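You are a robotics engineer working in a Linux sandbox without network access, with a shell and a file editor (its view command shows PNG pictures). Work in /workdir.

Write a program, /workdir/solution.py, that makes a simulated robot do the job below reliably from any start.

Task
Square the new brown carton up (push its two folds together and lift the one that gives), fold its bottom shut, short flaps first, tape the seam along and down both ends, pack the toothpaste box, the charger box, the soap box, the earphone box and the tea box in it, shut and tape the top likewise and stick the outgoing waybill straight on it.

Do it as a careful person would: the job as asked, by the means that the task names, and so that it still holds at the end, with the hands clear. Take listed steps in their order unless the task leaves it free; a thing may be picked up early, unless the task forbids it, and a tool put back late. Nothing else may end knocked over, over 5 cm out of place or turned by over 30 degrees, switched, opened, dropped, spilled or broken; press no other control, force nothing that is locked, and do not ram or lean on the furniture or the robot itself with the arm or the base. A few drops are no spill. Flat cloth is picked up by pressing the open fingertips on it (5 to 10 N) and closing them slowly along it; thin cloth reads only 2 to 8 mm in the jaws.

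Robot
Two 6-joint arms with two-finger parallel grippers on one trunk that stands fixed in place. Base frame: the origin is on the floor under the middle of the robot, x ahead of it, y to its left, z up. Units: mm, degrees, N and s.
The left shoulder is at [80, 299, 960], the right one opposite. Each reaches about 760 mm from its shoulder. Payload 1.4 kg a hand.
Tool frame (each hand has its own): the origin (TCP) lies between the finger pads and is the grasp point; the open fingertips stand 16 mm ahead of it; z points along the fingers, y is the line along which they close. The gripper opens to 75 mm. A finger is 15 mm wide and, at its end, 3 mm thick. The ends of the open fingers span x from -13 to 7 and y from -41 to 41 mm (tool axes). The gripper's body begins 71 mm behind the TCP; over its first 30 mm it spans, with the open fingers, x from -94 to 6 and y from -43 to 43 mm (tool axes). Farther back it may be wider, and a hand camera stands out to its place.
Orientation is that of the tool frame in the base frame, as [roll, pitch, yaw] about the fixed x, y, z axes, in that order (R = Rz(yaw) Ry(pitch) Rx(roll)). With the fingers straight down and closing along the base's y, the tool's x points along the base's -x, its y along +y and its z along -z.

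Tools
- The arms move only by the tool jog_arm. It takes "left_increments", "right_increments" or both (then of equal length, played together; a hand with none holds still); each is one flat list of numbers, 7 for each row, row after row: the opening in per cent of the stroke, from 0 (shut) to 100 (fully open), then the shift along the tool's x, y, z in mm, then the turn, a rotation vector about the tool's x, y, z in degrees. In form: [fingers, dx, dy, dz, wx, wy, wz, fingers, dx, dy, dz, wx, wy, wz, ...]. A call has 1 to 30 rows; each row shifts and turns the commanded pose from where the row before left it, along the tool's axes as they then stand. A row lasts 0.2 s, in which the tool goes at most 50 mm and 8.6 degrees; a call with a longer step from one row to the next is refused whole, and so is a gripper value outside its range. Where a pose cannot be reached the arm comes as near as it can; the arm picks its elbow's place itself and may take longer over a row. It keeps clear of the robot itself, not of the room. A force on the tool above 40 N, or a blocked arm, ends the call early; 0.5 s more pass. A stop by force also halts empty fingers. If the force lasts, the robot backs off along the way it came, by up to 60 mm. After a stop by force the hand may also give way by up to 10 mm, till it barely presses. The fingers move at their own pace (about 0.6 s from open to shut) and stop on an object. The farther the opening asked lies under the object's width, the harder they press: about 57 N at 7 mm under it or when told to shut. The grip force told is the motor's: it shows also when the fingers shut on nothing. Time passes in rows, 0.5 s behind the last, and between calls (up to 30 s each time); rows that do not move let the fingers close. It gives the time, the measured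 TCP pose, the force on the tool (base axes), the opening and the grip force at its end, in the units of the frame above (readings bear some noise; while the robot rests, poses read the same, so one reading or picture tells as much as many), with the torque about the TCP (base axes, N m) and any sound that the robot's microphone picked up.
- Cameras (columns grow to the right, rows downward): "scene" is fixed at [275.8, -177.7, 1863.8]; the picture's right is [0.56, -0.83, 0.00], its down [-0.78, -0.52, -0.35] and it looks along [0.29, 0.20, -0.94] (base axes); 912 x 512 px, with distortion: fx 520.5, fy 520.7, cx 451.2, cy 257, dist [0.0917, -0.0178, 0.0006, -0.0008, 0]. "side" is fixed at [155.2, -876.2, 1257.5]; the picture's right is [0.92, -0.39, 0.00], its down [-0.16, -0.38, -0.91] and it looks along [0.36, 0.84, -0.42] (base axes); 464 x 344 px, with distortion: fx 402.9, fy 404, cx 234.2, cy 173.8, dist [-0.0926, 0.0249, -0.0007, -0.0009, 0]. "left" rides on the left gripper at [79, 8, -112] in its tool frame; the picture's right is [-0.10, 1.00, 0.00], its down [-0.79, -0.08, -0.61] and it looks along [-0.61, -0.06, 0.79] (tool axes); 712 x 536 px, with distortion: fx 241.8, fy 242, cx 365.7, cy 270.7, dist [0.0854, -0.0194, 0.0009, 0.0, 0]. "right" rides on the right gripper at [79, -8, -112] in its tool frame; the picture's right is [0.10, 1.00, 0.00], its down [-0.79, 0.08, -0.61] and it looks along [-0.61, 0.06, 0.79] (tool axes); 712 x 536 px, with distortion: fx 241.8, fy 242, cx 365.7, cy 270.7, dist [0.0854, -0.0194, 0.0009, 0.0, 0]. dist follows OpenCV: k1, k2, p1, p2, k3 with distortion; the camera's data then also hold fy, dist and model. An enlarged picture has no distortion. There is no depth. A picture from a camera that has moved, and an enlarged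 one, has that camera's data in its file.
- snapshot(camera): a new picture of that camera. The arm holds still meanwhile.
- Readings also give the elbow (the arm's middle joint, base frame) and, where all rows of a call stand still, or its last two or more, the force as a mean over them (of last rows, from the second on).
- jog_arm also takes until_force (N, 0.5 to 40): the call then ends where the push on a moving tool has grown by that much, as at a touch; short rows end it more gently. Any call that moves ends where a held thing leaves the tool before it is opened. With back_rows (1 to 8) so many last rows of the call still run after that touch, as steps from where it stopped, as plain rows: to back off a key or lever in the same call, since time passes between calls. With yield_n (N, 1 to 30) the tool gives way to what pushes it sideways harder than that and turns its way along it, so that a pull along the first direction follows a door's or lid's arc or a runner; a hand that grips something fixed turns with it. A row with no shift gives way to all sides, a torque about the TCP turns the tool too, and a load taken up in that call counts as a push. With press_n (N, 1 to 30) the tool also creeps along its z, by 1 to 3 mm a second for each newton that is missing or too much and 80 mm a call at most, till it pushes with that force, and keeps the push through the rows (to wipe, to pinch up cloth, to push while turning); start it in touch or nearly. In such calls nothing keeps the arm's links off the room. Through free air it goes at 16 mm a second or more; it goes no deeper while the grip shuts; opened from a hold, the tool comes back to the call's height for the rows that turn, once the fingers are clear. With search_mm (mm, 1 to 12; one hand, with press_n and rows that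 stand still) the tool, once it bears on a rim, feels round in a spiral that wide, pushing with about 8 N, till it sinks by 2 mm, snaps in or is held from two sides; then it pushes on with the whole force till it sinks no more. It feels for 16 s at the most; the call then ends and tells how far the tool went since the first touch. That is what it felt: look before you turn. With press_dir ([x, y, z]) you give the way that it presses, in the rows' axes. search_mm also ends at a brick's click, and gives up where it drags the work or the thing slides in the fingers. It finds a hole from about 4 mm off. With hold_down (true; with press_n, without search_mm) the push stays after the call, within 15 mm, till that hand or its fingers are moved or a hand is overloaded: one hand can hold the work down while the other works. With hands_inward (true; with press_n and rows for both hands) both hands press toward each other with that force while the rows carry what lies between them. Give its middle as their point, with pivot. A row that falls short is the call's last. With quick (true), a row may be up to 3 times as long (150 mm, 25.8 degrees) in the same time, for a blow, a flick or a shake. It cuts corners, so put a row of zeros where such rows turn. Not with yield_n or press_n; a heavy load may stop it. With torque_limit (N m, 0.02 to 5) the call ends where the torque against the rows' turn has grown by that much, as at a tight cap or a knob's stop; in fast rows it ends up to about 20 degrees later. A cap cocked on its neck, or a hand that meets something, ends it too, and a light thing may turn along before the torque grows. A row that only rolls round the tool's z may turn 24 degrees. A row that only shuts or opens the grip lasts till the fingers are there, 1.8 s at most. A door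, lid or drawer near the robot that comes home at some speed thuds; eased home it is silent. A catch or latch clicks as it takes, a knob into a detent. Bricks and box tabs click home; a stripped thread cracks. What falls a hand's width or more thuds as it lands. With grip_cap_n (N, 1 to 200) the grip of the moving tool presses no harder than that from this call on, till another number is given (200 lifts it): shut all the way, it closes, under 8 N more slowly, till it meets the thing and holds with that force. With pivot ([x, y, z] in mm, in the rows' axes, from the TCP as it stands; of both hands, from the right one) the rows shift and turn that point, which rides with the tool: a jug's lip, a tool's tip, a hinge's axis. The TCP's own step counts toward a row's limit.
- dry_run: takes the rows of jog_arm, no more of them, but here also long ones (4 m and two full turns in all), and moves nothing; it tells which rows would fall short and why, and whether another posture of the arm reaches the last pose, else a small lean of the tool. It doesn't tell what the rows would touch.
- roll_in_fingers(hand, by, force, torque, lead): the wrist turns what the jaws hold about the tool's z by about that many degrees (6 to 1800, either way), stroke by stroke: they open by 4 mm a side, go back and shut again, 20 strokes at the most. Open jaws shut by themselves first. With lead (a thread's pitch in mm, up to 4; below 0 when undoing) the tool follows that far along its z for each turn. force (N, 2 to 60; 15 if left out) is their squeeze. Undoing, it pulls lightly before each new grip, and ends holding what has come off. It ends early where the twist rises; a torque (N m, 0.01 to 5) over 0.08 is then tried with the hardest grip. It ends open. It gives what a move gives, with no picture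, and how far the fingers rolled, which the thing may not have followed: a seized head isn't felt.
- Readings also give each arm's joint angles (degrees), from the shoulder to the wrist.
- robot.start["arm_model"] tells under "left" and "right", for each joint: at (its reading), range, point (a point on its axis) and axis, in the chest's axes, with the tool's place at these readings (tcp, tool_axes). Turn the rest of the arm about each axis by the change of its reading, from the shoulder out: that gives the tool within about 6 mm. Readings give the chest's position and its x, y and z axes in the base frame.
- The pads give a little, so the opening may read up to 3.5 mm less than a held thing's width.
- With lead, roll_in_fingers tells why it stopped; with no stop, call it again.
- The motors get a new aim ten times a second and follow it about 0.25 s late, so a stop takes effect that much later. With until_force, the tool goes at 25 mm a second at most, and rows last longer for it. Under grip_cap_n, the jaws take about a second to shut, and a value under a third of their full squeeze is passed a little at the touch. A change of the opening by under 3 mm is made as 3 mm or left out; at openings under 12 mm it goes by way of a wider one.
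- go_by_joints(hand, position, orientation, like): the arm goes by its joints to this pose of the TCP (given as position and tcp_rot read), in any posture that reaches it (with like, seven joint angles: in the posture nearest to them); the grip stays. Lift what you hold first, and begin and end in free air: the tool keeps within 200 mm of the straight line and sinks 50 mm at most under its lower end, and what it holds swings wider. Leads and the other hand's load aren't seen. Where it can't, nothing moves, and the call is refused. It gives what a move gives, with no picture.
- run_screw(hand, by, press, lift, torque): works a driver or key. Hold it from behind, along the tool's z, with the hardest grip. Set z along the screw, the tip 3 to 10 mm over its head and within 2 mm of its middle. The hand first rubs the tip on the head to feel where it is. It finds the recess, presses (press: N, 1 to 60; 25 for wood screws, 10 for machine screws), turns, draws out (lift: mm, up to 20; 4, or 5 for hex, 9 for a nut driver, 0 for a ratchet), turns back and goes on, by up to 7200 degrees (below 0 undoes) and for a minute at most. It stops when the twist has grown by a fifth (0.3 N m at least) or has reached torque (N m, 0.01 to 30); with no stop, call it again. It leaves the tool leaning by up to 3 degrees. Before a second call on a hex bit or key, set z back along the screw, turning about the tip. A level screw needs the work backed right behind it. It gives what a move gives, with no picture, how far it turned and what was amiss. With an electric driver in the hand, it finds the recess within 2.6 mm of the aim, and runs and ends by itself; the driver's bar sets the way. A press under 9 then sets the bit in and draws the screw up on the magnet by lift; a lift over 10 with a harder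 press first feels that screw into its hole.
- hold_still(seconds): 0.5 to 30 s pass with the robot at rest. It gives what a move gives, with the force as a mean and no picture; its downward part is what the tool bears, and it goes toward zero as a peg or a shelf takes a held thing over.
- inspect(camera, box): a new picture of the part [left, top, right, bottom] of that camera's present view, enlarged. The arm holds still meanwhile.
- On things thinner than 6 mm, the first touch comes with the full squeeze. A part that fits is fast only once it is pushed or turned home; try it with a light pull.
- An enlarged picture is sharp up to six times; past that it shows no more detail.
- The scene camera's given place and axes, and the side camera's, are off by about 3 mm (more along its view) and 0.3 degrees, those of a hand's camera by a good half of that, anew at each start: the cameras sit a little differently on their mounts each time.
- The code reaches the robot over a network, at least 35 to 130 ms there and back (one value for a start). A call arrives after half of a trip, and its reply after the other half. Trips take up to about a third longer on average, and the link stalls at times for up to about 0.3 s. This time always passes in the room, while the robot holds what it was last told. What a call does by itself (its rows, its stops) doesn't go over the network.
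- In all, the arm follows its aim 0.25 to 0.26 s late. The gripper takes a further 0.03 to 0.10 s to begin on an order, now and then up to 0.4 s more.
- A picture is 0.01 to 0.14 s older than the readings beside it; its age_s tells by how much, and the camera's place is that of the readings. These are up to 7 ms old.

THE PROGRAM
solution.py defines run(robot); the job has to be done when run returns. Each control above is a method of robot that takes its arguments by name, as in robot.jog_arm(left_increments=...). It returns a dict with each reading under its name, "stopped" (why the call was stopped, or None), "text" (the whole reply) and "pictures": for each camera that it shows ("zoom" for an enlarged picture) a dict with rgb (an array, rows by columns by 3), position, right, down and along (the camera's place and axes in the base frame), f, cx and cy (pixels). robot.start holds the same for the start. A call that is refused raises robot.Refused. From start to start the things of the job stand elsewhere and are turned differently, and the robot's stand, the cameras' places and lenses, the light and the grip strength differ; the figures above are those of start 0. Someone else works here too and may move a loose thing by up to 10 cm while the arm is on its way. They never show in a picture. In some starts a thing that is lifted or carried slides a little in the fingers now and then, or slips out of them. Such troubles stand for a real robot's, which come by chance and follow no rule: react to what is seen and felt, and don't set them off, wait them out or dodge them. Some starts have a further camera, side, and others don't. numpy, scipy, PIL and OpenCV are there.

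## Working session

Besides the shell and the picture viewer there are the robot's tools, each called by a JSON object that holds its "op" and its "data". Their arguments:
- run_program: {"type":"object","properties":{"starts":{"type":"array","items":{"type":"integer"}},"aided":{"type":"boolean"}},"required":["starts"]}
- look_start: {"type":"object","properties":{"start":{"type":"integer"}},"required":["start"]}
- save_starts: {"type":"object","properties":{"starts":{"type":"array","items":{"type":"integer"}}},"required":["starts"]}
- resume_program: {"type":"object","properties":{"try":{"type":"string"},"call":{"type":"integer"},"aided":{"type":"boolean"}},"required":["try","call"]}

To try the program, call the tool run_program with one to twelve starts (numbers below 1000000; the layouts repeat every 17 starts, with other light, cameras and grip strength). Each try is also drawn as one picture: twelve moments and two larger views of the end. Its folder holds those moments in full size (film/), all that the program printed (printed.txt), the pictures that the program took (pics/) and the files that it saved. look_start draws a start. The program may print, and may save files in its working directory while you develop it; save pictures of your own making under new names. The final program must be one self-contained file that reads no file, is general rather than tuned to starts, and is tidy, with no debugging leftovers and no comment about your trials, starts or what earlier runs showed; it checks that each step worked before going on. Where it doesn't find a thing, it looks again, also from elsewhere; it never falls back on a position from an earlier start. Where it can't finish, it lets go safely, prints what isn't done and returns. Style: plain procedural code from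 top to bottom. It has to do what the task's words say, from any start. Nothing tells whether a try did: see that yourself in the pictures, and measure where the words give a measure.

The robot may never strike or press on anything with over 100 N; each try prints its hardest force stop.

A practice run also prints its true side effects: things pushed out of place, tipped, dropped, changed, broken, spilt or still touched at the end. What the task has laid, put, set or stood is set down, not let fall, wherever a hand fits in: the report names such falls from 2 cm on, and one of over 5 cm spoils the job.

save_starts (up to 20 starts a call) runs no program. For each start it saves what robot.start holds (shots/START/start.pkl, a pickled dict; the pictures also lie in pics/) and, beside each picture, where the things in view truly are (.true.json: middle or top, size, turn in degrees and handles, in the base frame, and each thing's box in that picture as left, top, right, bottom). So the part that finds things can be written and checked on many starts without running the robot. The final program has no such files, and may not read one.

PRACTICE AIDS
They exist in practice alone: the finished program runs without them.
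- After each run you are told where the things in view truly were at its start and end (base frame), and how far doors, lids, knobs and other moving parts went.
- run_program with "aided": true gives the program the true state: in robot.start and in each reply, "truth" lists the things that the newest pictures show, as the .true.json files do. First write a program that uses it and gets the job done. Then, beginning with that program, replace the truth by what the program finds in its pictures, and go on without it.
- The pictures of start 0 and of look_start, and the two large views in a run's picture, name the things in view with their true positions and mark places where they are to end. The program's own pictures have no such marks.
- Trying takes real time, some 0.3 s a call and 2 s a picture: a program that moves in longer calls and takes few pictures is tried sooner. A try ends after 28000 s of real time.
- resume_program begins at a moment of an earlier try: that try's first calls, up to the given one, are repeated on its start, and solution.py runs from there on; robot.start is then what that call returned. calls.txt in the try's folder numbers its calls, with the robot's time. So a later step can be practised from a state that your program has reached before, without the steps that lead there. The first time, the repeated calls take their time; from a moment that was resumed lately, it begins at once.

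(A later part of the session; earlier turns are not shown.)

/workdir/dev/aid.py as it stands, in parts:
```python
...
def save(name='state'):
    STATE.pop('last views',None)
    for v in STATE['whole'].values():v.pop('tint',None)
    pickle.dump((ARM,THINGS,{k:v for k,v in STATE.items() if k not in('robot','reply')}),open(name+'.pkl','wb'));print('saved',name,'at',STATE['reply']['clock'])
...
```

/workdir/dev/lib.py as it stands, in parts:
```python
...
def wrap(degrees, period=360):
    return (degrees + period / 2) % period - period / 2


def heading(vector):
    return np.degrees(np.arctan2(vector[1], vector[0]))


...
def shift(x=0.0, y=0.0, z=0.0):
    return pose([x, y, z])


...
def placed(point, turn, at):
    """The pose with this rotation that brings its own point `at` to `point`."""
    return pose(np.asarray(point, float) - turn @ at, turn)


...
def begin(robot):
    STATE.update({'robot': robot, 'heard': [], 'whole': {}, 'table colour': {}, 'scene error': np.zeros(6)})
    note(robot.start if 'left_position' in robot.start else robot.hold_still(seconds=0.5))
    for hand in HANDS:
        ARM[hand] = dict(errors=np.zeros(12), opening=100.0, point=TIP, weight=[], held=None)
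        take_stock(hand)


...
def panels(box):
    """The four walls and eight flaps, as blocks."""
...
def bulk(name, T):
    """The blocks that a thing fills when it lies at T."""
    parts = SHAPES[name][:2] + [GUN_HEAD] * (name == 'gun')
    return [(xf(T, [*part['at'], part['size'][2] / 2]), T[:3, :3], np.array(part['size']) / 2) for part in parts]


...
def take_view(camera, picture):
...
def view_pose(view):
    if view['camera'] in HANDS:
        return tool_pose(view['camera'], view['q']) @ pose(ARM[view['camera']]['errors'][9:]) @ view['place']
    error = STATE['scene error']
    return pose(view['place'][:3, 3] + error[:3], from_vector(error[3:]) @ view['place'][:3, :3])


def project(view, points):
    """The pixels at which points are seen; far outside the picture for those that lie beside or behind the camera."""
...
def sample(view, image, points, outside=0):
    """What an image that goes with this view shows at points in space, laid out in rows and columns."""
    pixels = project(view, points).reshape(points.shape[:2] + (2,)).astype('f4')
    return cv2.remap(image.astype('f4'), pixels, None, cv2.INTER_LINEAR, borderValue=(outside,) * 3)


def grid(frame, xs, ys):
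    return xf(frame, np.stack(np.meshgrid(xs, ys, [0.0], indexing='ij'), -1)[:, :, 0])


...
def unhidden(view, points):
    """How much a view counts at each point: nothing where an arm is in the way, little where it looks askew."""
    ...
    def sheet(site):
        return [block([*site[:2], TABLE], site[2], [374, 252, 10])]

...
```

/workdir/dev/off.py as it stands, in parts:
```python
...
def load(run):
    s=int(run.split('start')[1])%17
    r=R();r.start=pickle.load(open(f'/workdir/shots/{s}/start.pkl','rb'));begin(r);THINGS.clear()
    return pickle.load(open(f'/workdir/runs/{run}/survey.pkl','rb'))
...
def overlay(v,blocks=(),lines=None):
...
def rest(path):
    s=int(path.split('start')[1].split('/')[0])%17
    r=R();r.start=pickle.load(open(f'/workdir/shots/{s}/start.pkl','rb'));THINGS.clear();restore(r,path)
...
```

{"op": "run_program", "data": {"starts": [18,19,20,21,23,24,25,27], "aided": true}}

```text
start 18: the program ran to its end; ended at 152 s after 115 calls; force stops 0; side effects: none; picture: runs/095_start18/film.png
truly, at the start (base frame, mm): toothpaste box middle [337.0, 377.0, 767.0], turned -102.0 degrees; new brown carton inside top [498.0, 149.0, 828.0], turned -103.0 degrees; charger box middle [432.0, 334.0, 767.0], turned -159.0 degrees; soap box middle [501.0, 439.0, 765.0], turned 71.0 degrees; earphone box middle [554.0, 339.0, 764.0], turned 0.0 degrees; tea box middle [604.0, 479.0, 770.0], turned -55.0 degrees; outgoing waybill middle [537.0, -392.0, 825.0], turned -95.0 degrees; new brown carton back bottom flap middle [422.0, 13.0, 761.0], turned to 0.0 degrees (shut 90.0, open 0.0); new brown carton right bottom flap middle [418.0, -22.0, 754.0], turned to -0.0 degrees (shut 90.0, open 0.0); new brown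 carton left bottom flap middle [467.0, 192.0, 758.0], turned to 0.0 degrees (shut 90.0, open 0.0); new brown carton front bottom flap middle [455.0, 159.0, 752.0], turned to 0.0 degrees (shut 90.0, open 0.0); new brown carton back wall middle [509.0, -7.0, 761.0], turned to 178.0 degrees (shut 90.0, open 0.0); new brown carton right wall middle [501.0, -41.0, 754.0], turned to 2.0 degrees (shut 90.0, open 0.0); new brown carton left wall middle [549.0, 174.0, 758.0], turned to 2.0 degrees (shut 90.0, open 0.0); new brown carton back top flap middle [596.0, -26.0, 761.0], turned to 0.0 degrees (shut 90.0, open 0.0); new brown carton left top flap middle [632.0, 155.0, 758.0], turned to 0.0 degrees (shut 90.0, open 0.0)
truly, at the end (base frame, mm): new brown carton middle [542.0, 140.0, 752.0], turned -103.0 degrees; toothpaste box middle [337.0, 377.0, 767.0], turned -102.0 degrees; new brown carton inside top [498.0, 149.0, 828.0], turned -103.0 degrees; charger box middle [432.0, 334.0, 767.0], turned -159.0 degrees; soap box middle [501.0, 439.0, 765.0], turned 71.0 degrees; earphone box middle [554.0, 339.0, 764.0], turned 0.0 degrees; tea box middle [604.0, 479.0, 770.0], turned -55.0 degrees; outgoing waybill middle [537.0, -392.0, 825.0], turned -95.0 degrees; label feeder middle [573.0, -396.0, 787.0], turned -95.0 degrees; folded orange t-shirt middle [498.0, -583.0, 781.0], turned -89.0 degrees; folded orange t-shirt middle [491.0, -578.0, 760.0], turned -91.0 degrees; blue tape gun middle [524.0, -218.0, 779.0], turned -2.0 degrees; new brown carton left wall middle [549.0, 174.0, 758.0], turned to 2.0 degrees (shut 90.0, open 0.0); new brown carton left bottom flap middle [467.0, 192.0, 758.0], turned to 0.0 degrees (shut 90.0, open 0.0); new brown carton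 left top flap middle [632.0, 155.0, 758.0], turned to 0.0 degrees (shut 90.0, open 0.0); leaflet middle [828.0, 191.0, 883.0], turned -103.0 degrees
truly, parts that move: new brown carton back bottom flap turns from 90 (shut) to 0 (open) degrees: 0 at the start, 0 to 0 on the way, 0 at the end; new brown carton right bottom flap turns from 90 (shut) to 0 (open) degrees: -0 at the start, -0 to -0 on the way, -0 at the end; new brown carton left bottom flap turns from 90 (shut) to 0 (open) degrees: 0 at the start, 0 to 0 on the way, 0 at the end; new brown carton front bottom flap turns from 90 (shut) to 0 (open) degrees: 0 at the start, 0 to 0 on the way, 0 at the end; new brown carton back wall turns from 90 (shut) to 0 (open) degrees: 178 at the start, 178 to 178 on the way, 178 at the end; new brown carton right wall turns from 90 (shut) to 0 (open) degrees: 2 at the start, 2 to 2 on the way, 2 at the end; new brown carton left wall turns from 90 (shut) to 0 (open) degrees: 2 at the start, 2 to 2 on the way, 2 at the end; new brown carton back top flap turns from 90 (shut) to 0 (open) degrees: 0 at the start, 0 to 0 on the way, 0 at the end
saved state at 151.8

start 19: the program ran to its end; ended at 153 s after 109 calls; force stops 0; side effects: none; picture: runs/095_start19/film.png
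truly, at the start (base frame, mm): toothpaste box middle [387.0, 363.0, 767.0], turned 108.0 degrees; new brown carton inside top [465.0, 152.0, 828.0], turned -91.0 degrees; charger box middle [661.0, 464.0, 767.0], turned -62.0 degrees; soap box middle [537.0, 459.0, 765.0], turned -123.0 degrees; earphone box middle [710.0, 148.0, 764.0], turned 177.0 degrees; tea box middle [566.0, 330.0, 770.0], turned 38.0 degrees; outgoing waybill middle [380.0, -389.0, 825.0], turned -87.0 degrees; new brown carton left bottom flap middle [425.0, 188.0, 758.0], turned to 0.0 degrees (shut 90.0, open 0.0); new brown carton back bottom flap middle [417.0, 3.0, 761.0], turned to 0.0 degrees (shut 90.0, open 0.0); new brown carton front bottom flap middle [421.0, 153.0, 752.0], turned to 0.0 degrees (shut 90.0, open 0.0); new brown carton right bottom flap middle [420.0, -32.0, 754.0], turned to -0.0 degrees (shut 90.0, open 0.0); new brown carton left wall middle [510.0, 186.0, 758.0], turned to 2.0 degrees (shut 90.0, open 0.0); new brown carton back wall middle [506.0, 1.0, 761.0], turned to 178.0 degrees (shut 90.0, open 0.0); new brown carton left top flap middle [595.0, 184.0, 758.0], turned to 0.0 degrees (shut 90.0, open 0.0); new brown carton front top flap middle [598.0, 148.0, 752.0], turned to 0.0 degrees (shut 90.0, open 0.0); new brown carton back top flap middle [595.0, -2.0, 761.0], turned to 0.0 degrees (shut 90.0, open 0.0)
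truly, at the end (base frame, mm): new brown carton middle [509.0, 150.0, 752.0], turned -91.0 degrees; toothpaste box middle [387.0, 363.0, 767.0], turned 108.0 degrees; new brown carton inside top [465.0, 152.0, 828.0], turned -91.0 degrees; charger box middle [661.0, 464.0, 767.0], turned -62.0 degrees; soap box middle [537.0, 459.0, 765.0], turned -123.0 degrees; earphone box middle [710.0, 148.0, 764.0], turned 177.0 degrees; tea box middle [566.0, 330.0, 770.0], turned 38.0 degrees; outgoing waybill middle [380.0, -389.0, 825.0], turned -87.0 degrees; label feeder middle [416.0, -387.0, 787.0], turned -87.0 degrees; new brown carton left top flap middle [595.0, 184.0, 758.0], turned to 0.0 degrees (shut 90.0, open 0.0); new brown carton left wall middle [510.0, 186.0, 758.0], turned to 2.0 degrees (shut 90.0, open 0.0); new brown carton front top flap middle [598.0, 148.0, 752.0], turned to 0.0 degrees (shut 90.0, open 0.0); new brown carton left bottom flap middle [425.0, 188.0, 758.0], turned to 0.0 degrees (shut 90.0, open 0.0); new brown carton front bottom flap middle [421.0, 153.0, 752.0], turned to 0.0 degrees (shut 90.0, open 0.0); blue tape gun middle [554.0, -197.0, 779.0], turned 9.0 degrees; folded orange t-shirt middle [548.0, -583.0, 781.0], turned -89.0 degrees
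truly, parts that move: new brown carton left bottom flap turns from 90 (shut) to 0 (open) degrees: 0 at the start, 0 to 0 on the way, 0 at the end; new brown carton back bottom flap turns from 90 (shut) to 0 (open) degrees: 0 at the start, 0 to 0 on the way, 0 at the end; new brown carton front bottom flap turns from 90 (shut) to 0 (open) degrees: 0 at the start, 0 to 0 on the way, 0 at the end; new brown carton right bottom flap turns from 90 (shut) to 0 (open) degrees: -0 at the start, -0 to -0 on the way, -0 at the end; new brown carton left wall turns from 90 (shut) to 0 (open) degrees: 2 at the start, 2 to 2 on the way, 2 at the end; new brown carton back wall turns from 90 (shut) to 0 (open) degrees: 178 at the start, 178 to 178 on the way, 178 at the end; new brown carton left top flap turns from 90 (shut) to 0 (open) degrees: 0 at the start, 0 to 0 on the way, 0 at the end; new brown carton front top flap turns from 90 (shut) to 0 (open) degrees: 0 at the start, 0 to 0 on the way, 0 at the end
saved state at 152.4

start 20: the program ran to its end; ended at 131 s after 106 calls; force stops 0; side effects: none; picture: runs/095_start20/film.png
truly, at the start (base frame, mm): new brown carton middle [364.0, 23.0, 752.0], turned -71.0 degrees; toothpaste box middle [408.0, 337.0, 767.0], turned 174.0 degrees; new brown carton inside top [322.0, 9.0, 828.0], turned -71.0 degrees; charger box middle [341.0, 250.0, 767.0], turned -30.0 degrees; soap box middle [429.0, 431.0, 765.0], turned 87.0 degrees; earphone box middle [642.0, 289.0, 764.0], turned 58.0 degrees; tea box middle [592.0, 41.0, 770.0], turned 61.0 degrees; outgoing waybill middle [311.0, -490.0, 825.0], turned -94.0 degrees; label feeder middle [347.0, -492.0, 787.0], turned -94.0 degrees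; new brown carton left wall middle [353.0, 56.0, 758.0], turned to 2.0 degrees (shut 90.0, open 0.0); new brown carton left top flap middle [433.0, 84.0, 758.0], turned to 0.0 degrees (shut 90.0, open 0.0); new brown carton left bottom flap middle [273.0, 29.0, 758.0], turned to 0.0 degrees (shut 90.0, open 0.0); new brown carton front top flap middle [448.0, 52.0, 752.0], turned to 0.0 degrees (shut 90.0, open 0.0); blue tape gun middle [448.0, -284.0, 779.0], turned 11.0 degrees; new brown carton front bottom flap middle [280.0, -5.0, 752.0], turned to 0.0 degrees (shut 90.0, open 0.0); new brown carton right bottom flap middle [344.0, -179.0, 754.0], turned to -0.0 degrees (shut 90.0, open 0.0)
truly, at the end (base frame, mm): new brown carton middle [364.0, 23.0, 752.0], turned -71.0 degrees; toothpaste box middle [408.0, 337.0, 767.0], turned 174.0 degrees; new brown carton inside top [322.0, 9.0, 828.0], turned -71.0 degrees; charger box middle [341.0, 250.0, 767.0], turned -30.0 degrees; soap box middle [429.0, 431.0, 765.0], turned 87.0 degrees; earphone box middle [642.0, 289.0, 764.0], turned 58.0 degrees; tea box middle [592.0, 41.0, 770.0], turned 61.0 degrees; outgoing waybill middle [311.0, -490.0, 825.0], turned -94.0 degrees; label feeder middle [347.0, -492.0, 787.0], turned -94.0 degrees; new brown carton front top flap middle [448.0, 52.0, 752.0], turned to 0.0 degrees (shut 90.0, open 0.0); new brown carton back top flap middle [497.0, -90.0, 761.0], turned to 0.0 degrees (shut 90.0, open 0.0); new brown carton left top flap middle [433.0, 84.0, 758.0], turned to 0.0 degrees (shut 90.0, open 0.0); leaflet middle [784.0, -61.0, 883.0], turned -90.0 degrees; new brown carton back wall middle [413.0, -119.0, 761.0], turned to 178.0 degrees (shut 90.0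, open 0.0); new brown carton left wall middle [353.0, 56.0, 758.0], turned to 2.0 degrees (shut 90.0, open 0.0); blue tape gun middle [448.0, -284.0, 779.0], turned 11.0 degrees
truly, parts that move: new brown carton left wall turns from 90 (shut) to 0 (open) degrees: 2 at the start, 2 to 2 on the way, 2 at the end; new brown carton left top flap turns from 90 (shut) to 0 (open) degrees: 0 at the start, 0 to 0 on the way, 0 at the end; new brown carton left bottom flap turns from 90 (shut) to 0 (open) degrees: 0 at the start, 0 to 0 on the way, 0 at the end; new brown carton front top flap turns from 90 (shut) to 0 (open) degrees: 0 at the start, 0 to 0 on the way, 0 at the end; new brown carton front bottom flap turns from 90 (shut) to 0 (open) degrees: 0 at the start, 0 to 0 on the way, 0 at the end; new brown carton right bottom flap turns from 90 (shut) to 0 (open) degrees: -0 at the start, -0 to -0 on the way, -0 at the end; door lever turns from 0 (shut) to 40 (open) degrees: -0 at the start, -0 to -0 on the way, -0 at the end; new brown carton back bottom flap turns from 90 (shut) to 0 (open) degrees: 0 at the start, 0 to 0 on the way, 0 at the end
saved state at 130.9

start 21: the program ran to its end; ended at 141 s after 100 calls; force stops 0; side effects: none; picture: runs/095_start21/film.png
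truly, at the start (base frame, mm): new brown carton middle [405.0, 90.0, 752.0], turned -77.0 degrees; toothpaste box middle [390.0, 443.0, 767.0], turned 91.0 degrees; new brown carton inside top [362.0, 80.0, 828.0], turned -77.0 degrees; charger box middle [570.0, 260.0, 767.0], turned -102.0 degrees; soap box middle [353.0, 283.0, 765.0], turned 115.0 degrees; earphone box middle [509.0, 402.0, 764.0], turned 91.0 degrees; tea box middle [612.0, 418.0, 770.0], turned -145.0 degrees; outgoing waybill middle [386.0, -434.0, 825.0], turned -78.0 degrees; new brown carton front bottom flap middle [319.0, 69.0, 752.0], turned to 0.0 degrees (shut 90.0, open 0.0); new brown carton left bottom flap middle [314.0, 104.0, 758.0], turned to 0.0 degrees (shut 90.0, open 0.0); new brown carton back bottom flap middle [353.0, -76.0, 761.0], turned to 0.0 degrees (shut 90.0, open 0.0); new brown carton right bottom flap middle [365.0, -110.0, 754.0], turned to -0.0 degrees (shut 90.0, open 0.0); new brown carton left wall middle [397.0, 124.0, 758.0], turned to 2.0 degrees (shut 90.0, open 0.0); new brown carton back wall middle [440.0, -56.0, 761.0], turned to 178.0 degrees (shut 90.0, open 0.0); new brown carton right wall middle [448.0, -90.0, 754.0], turned to 2.0 degrees (shut 90.0, open 0.0); new brown carton left top flap middle [479.0, 144.0, 758.0], turned to 0.0 degrees (shut 90.0, open 0.0)
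truly, at the end (base frame, mm): new brown carton middle [405.0, 90.0, 752.0], turned -77.0 degrees; toothpaste box middle [390.0, 443.0, 767.0], turned 91.0 degrees; new brown carton inside top [362.0, 80.0, 828.0], turned -77.0 degrees; charger box middle [570.0, 260.0, 767.0], turned -102.0 degrees; soap box middle [353.0, 283.0, 765.0], turned 115.0 degrees; earphone box middle [509.0, 402.0, 764.0], turned 91.0 degrees; tea box middle [612.0, 418.0, 770.0], turned -145.0 degrees; outgoing waybill middle [386.0, -434.0, 825.0], turned -78.0 degrees; label feeder middle [421.0, -426.0, 787.0], turned -78.0 degrees; blue tape gun middle [468.0, -242.0, 779.0], turned 14.0 degrees; folded orange t-shirt middle [448.0, -633.0, 781.0], turned -89.0 degrees; folded orange t-shirt middle [441.0, -628.0, 760.0], turned -91.0 degrees; new brown carton left top flap middle [479.0, 144.0, 758.0], turned to 0.0 degrees (shut 90.0, open 0.0); new brown carton right bottom flap middle [365.0, -110.0, 754.0], turned to -0.0 degrees (shut 90.0, open 0.0); new brown carton right wall middle [448.0, -90.0, 754.0], turned to 2.0 degrees (shut 90.0, open 0.0); new brown carton front top flap middle [491.0, 111.0, 752.0], turned to 0.0 degrees (shut 90.0, open 0.0)
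truly, parts that move: new brown carton front bottom flap turns from 90 (shut) to 0 (open) degrees: 0 at the start, 0 to 0 on the way, 0 at the end; new brown carton left bottom flap turns from 90 (shut) to 0 (open) degrees: 0 at the start, 0 to 0 on the way, 0 at the end; new brown carton back bottom flap turns from 90 (shut) to 0 (open) degrees: 0 at the start, 0 to 0 on the way, 0 at the end; new brown carton right bottom flap turns from 90 (shut) to 0 (open) degrees: -0 at the start, -0 to -0 on the way, -0 at the end; new brown carton left wall turns from 90 (shut) to 0 (open) degrees: 2 at the start, 2 to 2 on the way, 2 at the end; new brown carton back wall turns from 90 (shut) to 0 (open) degrees: 178 at the start, 178 to 178 on the way, 178 at the end; new brown carton right wall turns from 90 (shut) to 0 (open) degrees: 2 at the start, 2 to 2 on the way, 2 at the end; new brown carton left top flap turns from 90 (shut) to 0 (open) degrees: 0 at the start, 0 to 0 on the way, 0 at the end
saved state at 141.2

start 23: the program ran to its end; ended at 131 s after 99 calls; force stops 0; side effects: none; picture: runs/095_start23/film.png
truly, at the start (base frame, mm): new brown carton middle [407.0, 63.0, 752.0], turned -73.0 degrees; toothpaste box middle [563.0, 280.0, 767.0], turned -107.0 degrees; new brown carton inside top [364.0, 50.0, 828.0], turned -73.0 degrees; charger box middle [656.0, 434.0, 767.0], turned 131.0 degrees; soap box middle [689.0, 286.0, 765.0], turned 119.0 degrees; earphone box middle [406.0, 430.0, 764.0], turned 159.0 degrees; tea box middle [399.0, 265.0, 770.0], turned -89.0 degrees; outgoing waybill middle [353.0, -494.0, 825.0], turned -83.0 degrees; new brown carton front bottom flap middle [322.0, 37.0, 752.0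], turned to 0.0 degrees (shut 90.0, open 0.0); new brown carton back bottom flap middle [365.0, -106.0, 761.0], turned to 0.0 degrees (shut 90.0, open 0.0); new brown carton left bottom flap middle [315.0, 72.0, 758.0], turned to 0.0 degrees (shut 90.0, open 0.0); new brown carton right bottom flap middle [379.0, -139.0, 754.0], turned to -0.0 degrees (shut 90.0, open 0.0); new brown carton back wall middle [450.0, -81.0, 761.0], turned to 178.0 degrees (shut 90.0, open 0.0); new brown carton left wall middle [397.0, 96.0, 758.0], turned to 2.0 degrees (shut 90.0, open 0.0); new brown carton right wall middle [460.0, -114.0, 754.0], turned to 2.0 degrees (shut 90.0, open 0.0); door lever middle [139.0, 522.0, 1021.0], turned to -0.0 degrees (shut 0.0, open 40.0)
truly, at the end (base frame, mm): new brown carton middle [407.0, 63.0, 752.0], turned -73.0 degrees; toothpaste box middle [563.0, 280.0, 767.0], turned -107.0 degrees; new brown carton inside top [364.0, 50.0, 828.0], turned -73.0 degrees; charger box middle [656.0, 434.0, 767.0], turned 131.0 degrees; soap box middle [689.0, 286.0, 765.0], turned 119.0 degrees; earphone box middle [406.0, 430.0, 764.0], turned 159.0 degrees; tea box middle [399.0, 265.0, 770.0], turned -89.0 degrees; outgoing waybill middle [353.0, -494.0, 825.0], turned -83.0 degrees; label feeder middle [388.0, -490.0, 787.0], turned -83.0 degrees; new brown carton left top flap middle [478.0, 121.0, 758.0], turned to 0.0 degrees (shut 90.0, open 0.0); new brown carton left wall middle [397.0, 96.0, 758.0], turned to 2.0 degrees (shut 90.0, open 0.0); new brown carton front top flap middle [492.0, 89.0, 752.0], turned to 0.0 degrees (shut 90.0, open 0.0); blue tape gun middle [480.0, -325.0, 779.0], turned -3.0 degrees; new brown carton left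 bottom flap middle [315.0, 72.0, 758.0], turned to 0.0 degrees (shut 90.0, open 0.0); new brown carton front bottom flap middle [322.0, 37.0, 752.0], turned to 0.0 degrees (shut 90.0, open 0.0); folded orange t-shirt middle [498.0, -683.0, 781.0], turned -89.0 degrees
truly, parts that move: new brown carton front bottom flap turns from 90 (shut) to 0 (open) degrees: 0 at the start, 0 to 0 on the way, 0 at the end; new brown carton back bottom flap turns from 90 (shut) to 0 (open) degrees: 0 at the start, 0 to 0 on the way, 0 at the end; new brown carton left bottom flap turns from 90 (shut) to 0 (open) degrees: 0 at the start, 0 to 0 on the way, 0 at the end; new brown carton right bottom flap turns from 90 (shut) to 0 (open) degrees: -0 at the start, -0 to -0 on the way, -0 at the end; new brown carton back wall turns from 90 (shut) to 0 (open) degrees: 178 at the start, 178 to 178 on the way, 178 at the end; new brown carton left wall turns from 90 (shut) to 0 (open) degrees: 2 at the start, 2 to 2 on the way, 2 at the end; new brown carton right wall turns from 90 (shut) to 0 (open) degrees: 2 at the start, 2 to 2 on the way, 2 at the end; door lever turns from 0 (shut) to 40 (open) degrees: -0 at the start, -0 to -0 on the way, -0 at the end
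saved state at 131.3

start 24: the program ran to its end; ended at 147 s after 109 calls; force stops 0; side effects: none; picture: runs/095_start24/film.png
truly, at the start (base frame, mm): new brown carton middle [351.0, 118.0, 752.0], turned -98.0 degrees; toothpaste box middle [257.0, 386.0, 767.0], turned 73.0 degrees; new brown carton inside top [307.0, 124.0, 828.0], turned -98.0 degrees; charger box middle [368.0, 294.0, 767.0], turned 155.0 degrees; soap box middle [396.0, 424.0, 765.0], turned -115.0 degrees; earphone box middle [592.0, 277.0, 764.0], turned -49.0 degrees; tea box middle [546.0, 425.0, 770.0], turned 71.0 degrees; outgoing waybill middle [471.0, -422.0, 825.0], turned -103.0 degrees; new brown carton back bottom flap middle [242.0, -18.0, 761.0], turned to 0.0 degrees (shut 90.0, open 0.0); new brown carton back wall middle [330.0, -31.0, 761.0], turned to 178.0 degrees (shut 90.0, open 0.0); new brown carton right bottom flap middle [241.0, -53.0, 754.0], turned to -0.0 degrees (shut 90.0, open 0.0); new brown carton right wall middle [325.0, -66.0, 754.0], turned to 2.0 degrees (shut 90.0, open 0.0); new brown carton front bottom flap middle [263.0, 130.0, 752.0], turned to 0.0 degrees (shut 90.0, open 0.0); new brown carton back top flap middle [418.0, -43.0, 761.0], turned to 0.0 degrees (shut 90.0, open 0.0); new brown carton right top flap middle [409.0, -77.0, 754.0], turned to -0.0 degrees (shut 90.0, open 0.0); new brown carton left bottom flap middle [272.0, 165.0, 758.0], turned to 0.0 degrees (shut 90.0, open 0.0)
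truly, at the end (base frame, mm): new brown carton middle [351.0, 118.0, 752.0], turned -98.0 degrees; toothpaste box middle [257.0, 386.0, 767.0], turned 73.0 degrees; new brown carton inside top [307.0, 124.0, 828.0], turned -98.0 degrees; charger box middle [368.0, 294.0, 767.0], turned 155.0 degrees; soap box middle [396.0, 424.0, 765.0], turned -115.0 degrees; earphone box middle [592.0, 277.0, 764.0], turned -49.0 degrees; tea box middle [546.0, 425.0, 770.0], turned 71.0 degrees; outgoing waybill middle [471.0, -422.0, 825.0], turned -103.0 degrees; label feeder middle [506.0, -430.0, 787.0], turned -103.0 degrees; blue tape gun middle [367.0, -253.0, 779.0], turned 6.0 degrees; folded orange t-shirt middle [398.0, -633.0, 781.0], turned -89.0 degrees; folded orange t-shirt middle [391.0, -628.0, 760.0], turned -91.0 degrees; new brown carton left top flap middle [440.0, 141.0, 758.0], turned to 0.0 degrees (shut 90.0, open 0.0); new brown carton left wall middle [356.0, 153.0, 758.0], turned to 2.0 degrees (shut 90.0, open 0.0); new brown carton right top flap middle [409.0, -77.0, 754.0], turned to -0.0 degrees (shut 90.0, open 0.0); new brown carton front top flap middle [439.0, 105.0, 752.0], turned to 0.0 degrees (shut 90.0, open 0.0)
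truly, parts that move: new brown carton back bottom flap turns from 90 (shut) to 0 (open) degrees: 0 at the start, 0 to 0 on the way, 0 at the end; new brown carton back wall turns from 90 (shut) to 0 (open) degrees: 178 at the start, 178 to 178 on the way, 178 at the end; new brown carton right bottom flap turns from 90 (shut) to 0 (open) degrees: -0 at the start, -0 to -0 on the way, -0 at the end; new brown carton right wall turns from 90 (shut) to 0 (open) degrees: 2 at the start, 2 to 2 on the way, 2 at the end; new brown carton front bottom flap turns from 90 (shut) to 0 (open) degrees: 0 at the start, 0 to 0 on the way, 0 at the end; new brown carton back top flap turns from 90 (shut) to 0 (open) degrees: 0 at the start, 0 to 0 on the way, 0 at the end; new brown carton right top flap turns from 90 (shut) to 0 (open) degrees: -0 at the start, -0 to -0 on the way, -0 at the end; new brown carton left bottom flap turns from 90 (shut) to 0 (open) degrees: 0 at the start, 0 to 0 on the way, 0 at the end
saved state at 146.4

start 25: the program ran to its end; ended at 142 s after 103 calls; force stops 0; side effects: none; picture: runs/095_start25/film.png
truly, at the start (base frame, mm): new brown carton middle [366.0, 127.0, 752.0], turned -100.0 degrees; toothpaste box middle [290.0, 407.0, 767.0], turned 110.0 degrees; new brown carton inside top [322.0, 135.0, 829.0], turned -100.0 degrees; charger box middle [393.0, 397.0, 767.0], turned -82.0 degrees; soap box middle [471.0, 513.0, 765.0], turned 105.0 degrees; earphone box middle [586.0, 466.0, 764.0], turned 48.0 degrees; tea box middle [513.0, 292.0, 770.0], turned 4.0 degrees; outgoing waybill middle [274.0, -367.0, 825.0], turned -85.0 degrees; new brown carton back bottom flap middle [252.0, -5.0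, 761.0], turned to 0.0 degrees (shut 90.0, open 0.0); new brown carton back wall middle [339.0, -20.0, 761.0], turned to 178.0 degrees (shut 90.0, open 0.0); new brown carton right bottom flap middle [249.0, -40.0, 754.0], turned to -0.0 degrees (shut 90.0, open 0.0); new brown carton right wall middle [333.0, -55.0, 754.0], turned to 2.0 degrees (shut 90.0, open 0.0); new brown carton back top flap middle [426.0, -36.0, 761.0], turned to 0.0 degrees (shut 90.0, open 0.0); new brown carton front bottom flap middle [278.0, 143.0, 752.0], turned to -0.0 degrees (shut 90.0, open 0.0); new brown carton left bottom flap middle [288.0, 177.0, 758.0], turned to 0.0 degrees (shut 90.0, open 0.0); new brown carton left wall middle [372.0, 162.0, 758.0], turned to 2.0 degrees (shut 90.0, open 0.0)
truly, at the end (base frame, mm): new brown carton middle [366.0, 127.0, 752.0], turned -100.0 degrees; toothpaste box middle [290.0, 407.0, 767.0], turned 110.0 degrees; new brown carton inside top [322.0, 135.0, 829.0], turned -100.0 degrees; charger box middle [393.0, 397.0, 767.0], turned -82.0 degrees; soap box middle [471.0, 513.0, 765.0], turned 105.0 degrees; earphone box middle [586.0, 466.0, 764.0], turned 48.0 degrees; tea box middle [513.0, 292.0, 770.0], turned 4.0 degrees; outgoing waybill middle [274.0, -367.0, 825.0], turned -85.0 degrees; label feeder middle [310.0, -363.0, 787.0], turned -85.0 degrees; new brown carton left top flap middle [455.0, 147.0, 758.0], turned to 0.0 degrees (shut 90.0, open 0.0); new brown carton left wall middle [372.0, 162.0, 758.0], turned to 2.0 degrees (shut 90.0, open 0.0); new brown carton front top flap middle [453.0, 111.0, 752.0], turned to -0.0 degrees (shut 90.0, open 0.0); blue tape gun middle [443.0, -220.0, 779.0], turned -2.0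 degrees; new brown carton left bottom flap middle [288.0, 177.0, 758.0], turned to 0.0 degrees (shut 90.0, open 0.0); new brown carton front bottom flap middle [278.0, 143.0, 752.0], turned to -0.0 degrees (shut 90.0, open 0.0); folded orange t-shirt middle [398.0, -583.0, 781.0], turned -89.0 degrees
truly, parts that move: new brown carton back bottom flap turns from 90 (shut) to 0 (open) degrees: 0 at the start, 0 to 0 on the way, 0 at the end; new brown carton back wall turns from 90 (shut) to 0 (open) degrees: 178 at the start, 178 to 178 on the way, 178 at the end; new brown carton right bottom flap turns from 90 (shut) to 0 (open) degrees: -0 at the start, -0 to -0 on the way, -0 at the end; new brown carton right wall turns from 90 (shut) to 0 (open) degrees: 2 at the start, 2 to 2 on the way, 2 at the end; new brown carton back top flap turns from 90 (shut) to 0 (open) degrees: 0 at the start, 0 to 0 on the way, 0 at the end; new brown carton front bottom flap turns from 90 (shut) to 0 (open) degrees: -0 at the start, -0 to -0 on the way, -0 at the end; new brown carton left bottom flap turns from 90 (shut) to 0 (open) degrees: 0 at the start, 0 to 0 on the way, 0 at the end; new brown carton left wall turns from 90 (shut) to 0 (open) degrees: 2 at the start, 2 to 2 on the way, 2 at the end
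saved state at 141.5

start 27: the program ran to its end; ended at 132 s after 104 calls; force stops 0; side effects: none; picture: runs/095_start27/film.png
truly, at the start (base frame, mm): new brown carton middle [478.0, 118.0, 752.0], turned -89.0 degrees; toothpaste box middle [331.0, 329.0, 767.0], turned -89.0 degrees; new brown carton inside top [433.0, 118.0, 828.0], turned -89.0 degrees; charger box middle [673.0, 205.0, 767.0], turned 64.0 degrees; soap box middle [715.0, 365.0, 765.0], turned 126.0 degrees; earphone box middle [451.0, 366.0, 764.0], turned -98.0 degrees; tea box middle [541.0, 412.0, 770.0], turned -83.0 degrees; outgoing waybill middle [457.0, -440.0, 825.0], turned -91.0 degrees; new brown carton back bottom flap middle [391.0, -33.0, 761.0], turned to 0.0 degrees (shut 90.0, open 0.0); new brown carton right bottom flap middle [395.0, -68.0, 754.0], turned to -0.0 degrees (shut 90.0, open 0.0); new brown carton left bottom flap middle [392.0, 152.0, 758.0], turned to 0.0 degrees (shut 90.0, open 0.0); new brown carton front bottom flap middle [389.0, 117.0, 752.0], turned to 0.0 degrees (shut 90.0, open 0.0); new brown carton back wall middle [480.0, -31.0, 761.0], turned to 178.0 degrees (shut 90.0, open 0.0); new brown carton left wall middle [477.0, 154.0, 758.0], turned to 2.0 degrees (shut 90.0, open 0.0); new brown carton right wall middle [480.0, -67.0, 754.0], turned to 2.0 degrees (shut 90.0, open 0.0); new brown carton left top flap middle [562.0, 155.0, 758.0], turned to 0.0 degrees (shut 90.0, open 0.0)
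truly, at the end (base frame, mm): new brown carton middle [478.0, 118.0, 752.0], turned -89.0 degrees; toothpaste box middle [331.0, 329.0, 767.0], turned -89.0 degrees; new brown carton inside top [433.0, 118.0, 828.0], turned -89.0 degrees; charger box middle [673.0, 205.0, 767.0], turned 64.0 degrees; soap box middle [715.0, 365.0, 765.0], turned 126.0 degrees; earphone box middle [451.0, 366.0, 764.0], turned -98.0 degrees; tea box middle [541.0, 412.0, 770.0], turned -83.0 degrees; outgoing waybill middle [457.0, -440.0, 825.0], turned -91.0 degrees; label feeder middle [493.0, -441.0, 787.0], turned -91.0 degrees; blue tape gun middle [475.0, -271.0, 779.0], turned 8.0 degrees; folded orange t-shirt middle [498.0, -633.0, 781.0], turned -89.0 degrees; folded orange t-shirt middle [491.0, -628.0, 760.0], turned -91.0 degrees; new brown carton left top flap middle [562.0, 155.0, 758.0], turned to 0.0 degrees (shut 90.0, open 0.0); new brown carton left wall middle [477.0, 154.0, 758.0], turned to 2.0 degrees (shut 90.0, open 0.0); new brown carton front top flap middle [566.0, 120.0, 752.0], turned to 0.0 degrees (shut 90.0, open 0.0); new brown carton left bottom flap middle [392.0, 152.0, 758.0], turned to 0.0 degrees (shut 90.0, open 0.0)
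truly, parts that move: new brown carton back bottom flap turns from 90 (shut) to 0 (open) degrees: 0 at the start, 0 to 0 on the way, 0 at the end; new brown carton right bottom flap turns from 90 (shut) to 0 (open) degrees: -0 at the start, -0 to -0 on the way, -0 at the end; new brown carton left bottom flap turns from 90 (shut) to 0 (open) degrees: 0 at the start, 0 to 0 on the way, 0 at the end; new brown carton front bottom flap turns from 90 (shut) to 0 (open) degrees: 0 at the start, 0 to 0 on the way, 0 at the end; new brown carton back wall turns from 90 (shut) to 0 (open) degrees: 178 at the start, 178 to 178 on the way, 178 at the end; new brown carton left wall turns from 90 (shut) to 0 (open) degrees: 2 at the start, 2 to 2 on the way, 2 at the end; new brown carton right wall turns from 90 (shut) to 0 (open) degrees: 2 at the start, 2 to 2 on the way, 2 at the end; new brown carton left top flap turns from 90 (shut) to 0 (open) degrees: 0 at the start, 0 to 0 on the way, 0 at the end
saved state at 131.6
```

```bash
cd /workdir; cat > e1.py <<'E'
import sys; sys.path.insert(0,'/workdir/dev')
from off import *
import glob
def true_pose(tr,n):
    k={'gun':'blue tape gun','feeder':'outgoing waybill'}.get(n,n)
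    if k not in tr:return None
    at={'gun':[93.9,16.4,0],'feeder':[-36,0,0]}.get(n,[0,0,0]);R=rot(Z,tr[k]['yaw']+90*(n=='feeder'))
    return placed([*tr[k]['centre'][:2],TABLE],R,at)
def data(run):
    rest(run+'/state');d=pickle.load(open(f'/workdir/runs/{run}/data.pkl','rb'))
    tr=d[3];c=STATE['carton']
    # common offset from the flat carton's front wall
    off=panels(c)[2][0][:2]-tr['new brown carton']['centre'][:2] if 'new brown carton' in tr else 0
    off2=panels(c)[3][0][:2]-tr['new brown carton']['centre'][:2] if 'new brown carton' in tr else 0
    return (*d,min(off,off2,key=np.linalg.norm))
def err(T,G,off,period=180):
    if T is None or G is None:return '   -   '
    return '%3d %3d %3d'%(*(T[:2,3]-G[:2,3]-off).round(),round(wrap(heading(T[:3,0])-heading(G[:3,0]),period)))
RUNS=sorted(r.split('/')[-2] for r in glob.glob('/workdir/runs/*/data.pkl'))
if __name__=='__main__':
  for run in RUNS:
    close,wide,near,tr,found,off=data(run)
    print(run,off.round(),len(wide),STATE['front'],STATE['left'],' | '.join(err(found.get(n),true_pose(tr,n),off) for n in SHAPES))
E
python3 -W ignore e1.py
```

```text
Traceback (most recent call last):
  File "/workdir/e1.py", line 22, in <module>
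    close,wide,near,tr,found,off=data(run)
                                 ~~~~^^^^^
  File "/workdir/e1.py", line 10, in data
    rest(run+'/state');d=pickle.load(open(f'/workdir/runs/{run}/data.pkl','rb'))
    ~~~~^^^^^^^^^^^^^^
  File "/workdir/dev/off.py", line 28, in rest
    r=R();r.start=pickle.load(open(f'/workdir/shots/{s}/start.pkl','rb'));THINGS.clear();restore(r,path)
                                                                                         ~~~~~~~^^^^^^^^
  File "/workdir/dev/aid.py", line 41, in restore
    begin(robot);hook();a,t,s=pickle.load(open('/workdir/runs/'+path+'.pkl','rb'));ARM.update(a);THINGS.update(t);STATE.update(s)
                                          ~~~~^^^^^^^^^^^^^^^^^^^^^^^^^^^^^^^^^^^
FileNotFoundError: [Errno 2] No such file or directory: '/workdir/runs/005_start16/state.pkl'
```

```bash
cd /workdir; sed -i "s#runs/\*/data.pkl#runs/09[5-9]*/data.pkl#" e1.py; python3 -W ignore e1.py
```

```text
095_start18 [ 5. -1.] 7 272 588   5   0   0 |   1  -2  -1 |   0   0   0 |   0   0   0 |  -2   0   0 |   5  -2   0 |  -2  -5   0
095_start19 [-7.  3.] 5 312 592  -5  -2  -1 |   2   0  -1 |   3  -2  -1 |  -1  -1   0 |  -3   3  -1 |    -    |  13  -2  -4
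095_start20 [4. 2.] 4 228 492 -46   1   0 |  -6   3   1 | -17 -19 -87 |  -7   4   2 |  -6   3   0 |   9   0   0 |   2   1   0
095_start21 [-8. -1.] 2 212 540   2  -5   0 |   2   0   0 |  -1   1   0 |   2   0   0 |   3  -5  -1 |   6   1  -1 |   0  -1   1
095_start23 [-6. -2.] 3 268 488   5  -1   1 |  -4  -3   1 |  -2   1   0 |   0   0   0 |   0   0   0 |   9  -4   1 |   0  -1   0
095_start24 [-3. -4.] 5 160 536  -3   2   0 |   0  -3   0 |   3   0   0 |   0  -1   0 |  -3   0   0 |   4   1  -2 |  -9  -4  -1
095_start25 [-8. -3.] 3 164 584  17 -36  -1 | 269 -157 -83 |   0  -1   1 |  -1  -3   0 |  -1  -1   1 |   6   0   0 |  -4  -2   0
095_start27 [-4. -4.] 3 260 536  -1   0   0 |  -2   1  -1 |   0   0   0 |  -1  -1  -1 |   0  -2   0 |   6   1  -1 |   2  -1  -1
```

```bash
cd /workdir; cat > e2.py <<'E'
from e1 import *
ims=[]
for run in ('095_start19','095_start20','095_start25'):
    close,wide,near,tr,found,off=data(run)
    for v in wide[:1]:ims.append(overlay(v,[b for n,T in found.items() for b in bulk(n,T)]))
    xs=np.arange(850,100,-2.);ys=np.arange(650,-686,-2.);P=grid(shift(z=TABLE+30),xs,ys)
    W=np.array([unhidden(v,P) for v in wide]);I=np.array([sample(v,v['rgb'],P) for v in wide]);k=W.argmax(0)
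    im=np.take_along_axis(I,k[None,...,None],0)[0];im[W.max(0)==0]*=[1,.3,.3];ims.append(im)
sheet(ims,2,800)
E
python3 -W ignore e2.py
```

```text
(no output)
```

View /workdir/view/m.png

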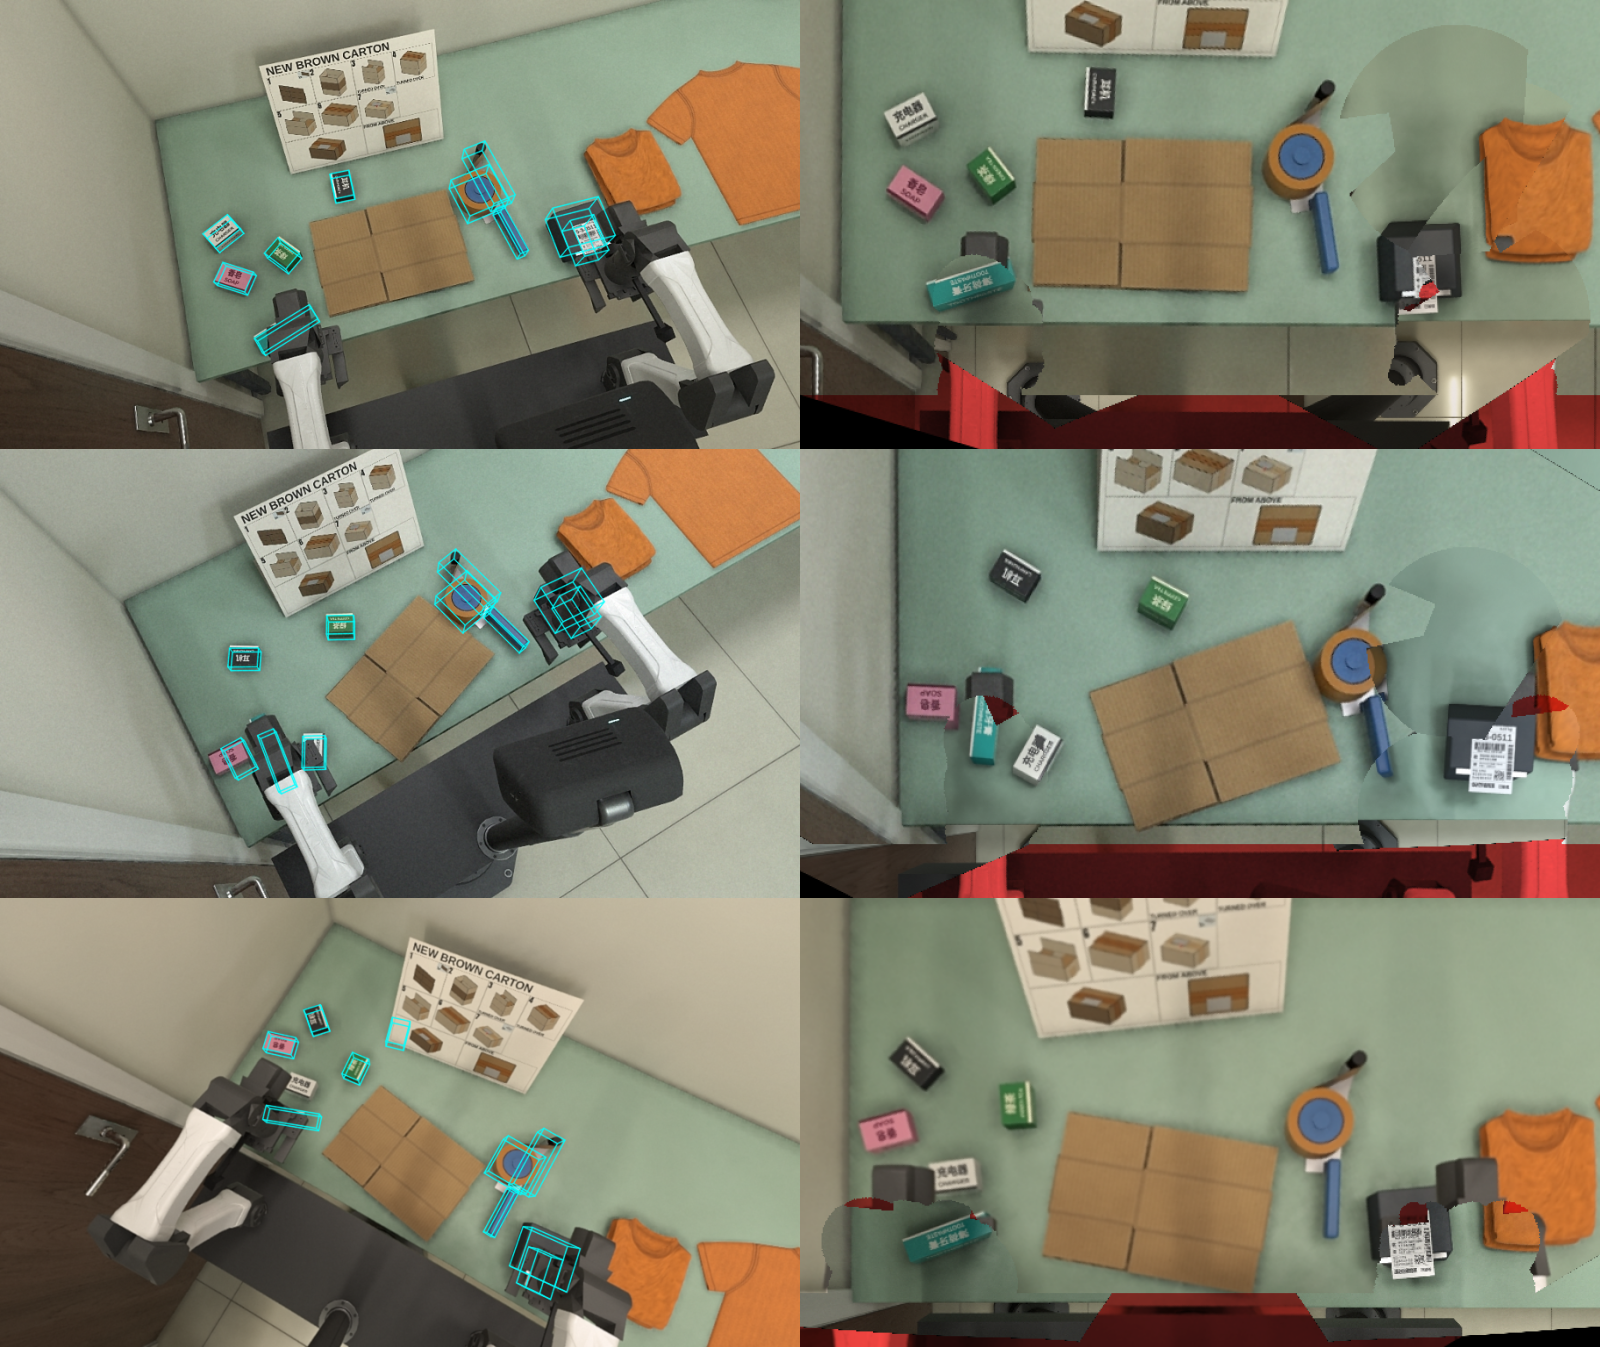

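```bash
cd /workdir; cat > e3.py <<'E'
from e1 import *
ims=[]
def draw(v):
    im=np.ascontiguousarray(v['rgb']).copy();im=cv2.resize(im,None,fx=2,fy=2);T=view_pose(v)
    for m,r in v['arms']:
        for u,s in zip(project(v,m),r*v['lens'][0,0]/np.linalg.norm(m-T[:3,3],axis=1)):
            if abs(u).max()<3000:cv2.circle(im,tuple((2*u).astype(int).tolist()),int(2*s),(0,255,255),1)
    return im
for run in ('095_start20','095_start25'):
    close,wide,near,tr,found,off=data(run)
    ims+=[draw(wide[0])]
rest('095_start20/state');s=pickle.load(open('shots/0/start.pkl','rb'));r=R();r.start=s;begin(r)
ims+=[draw(take_view('side',s['pictures']['side']))]
ims+=[draw(take_view('scene',s['pictures']['scene']))]
H=[cv2.resize(i,(900,int(900*i.shape[0]/i.shape[1]))) for i in ims]
Image.fromarray(np.vstack([np.hstack([H[0],H[1]]),np.hstack([H[2],np.pad(H[3],((0,H[2].shape[0]-H[3].shape[0]),(0,0),(0,0)))])])).save('view/m.png')
E
python3 -W ignore e3.py
```

```text
(no output)
```

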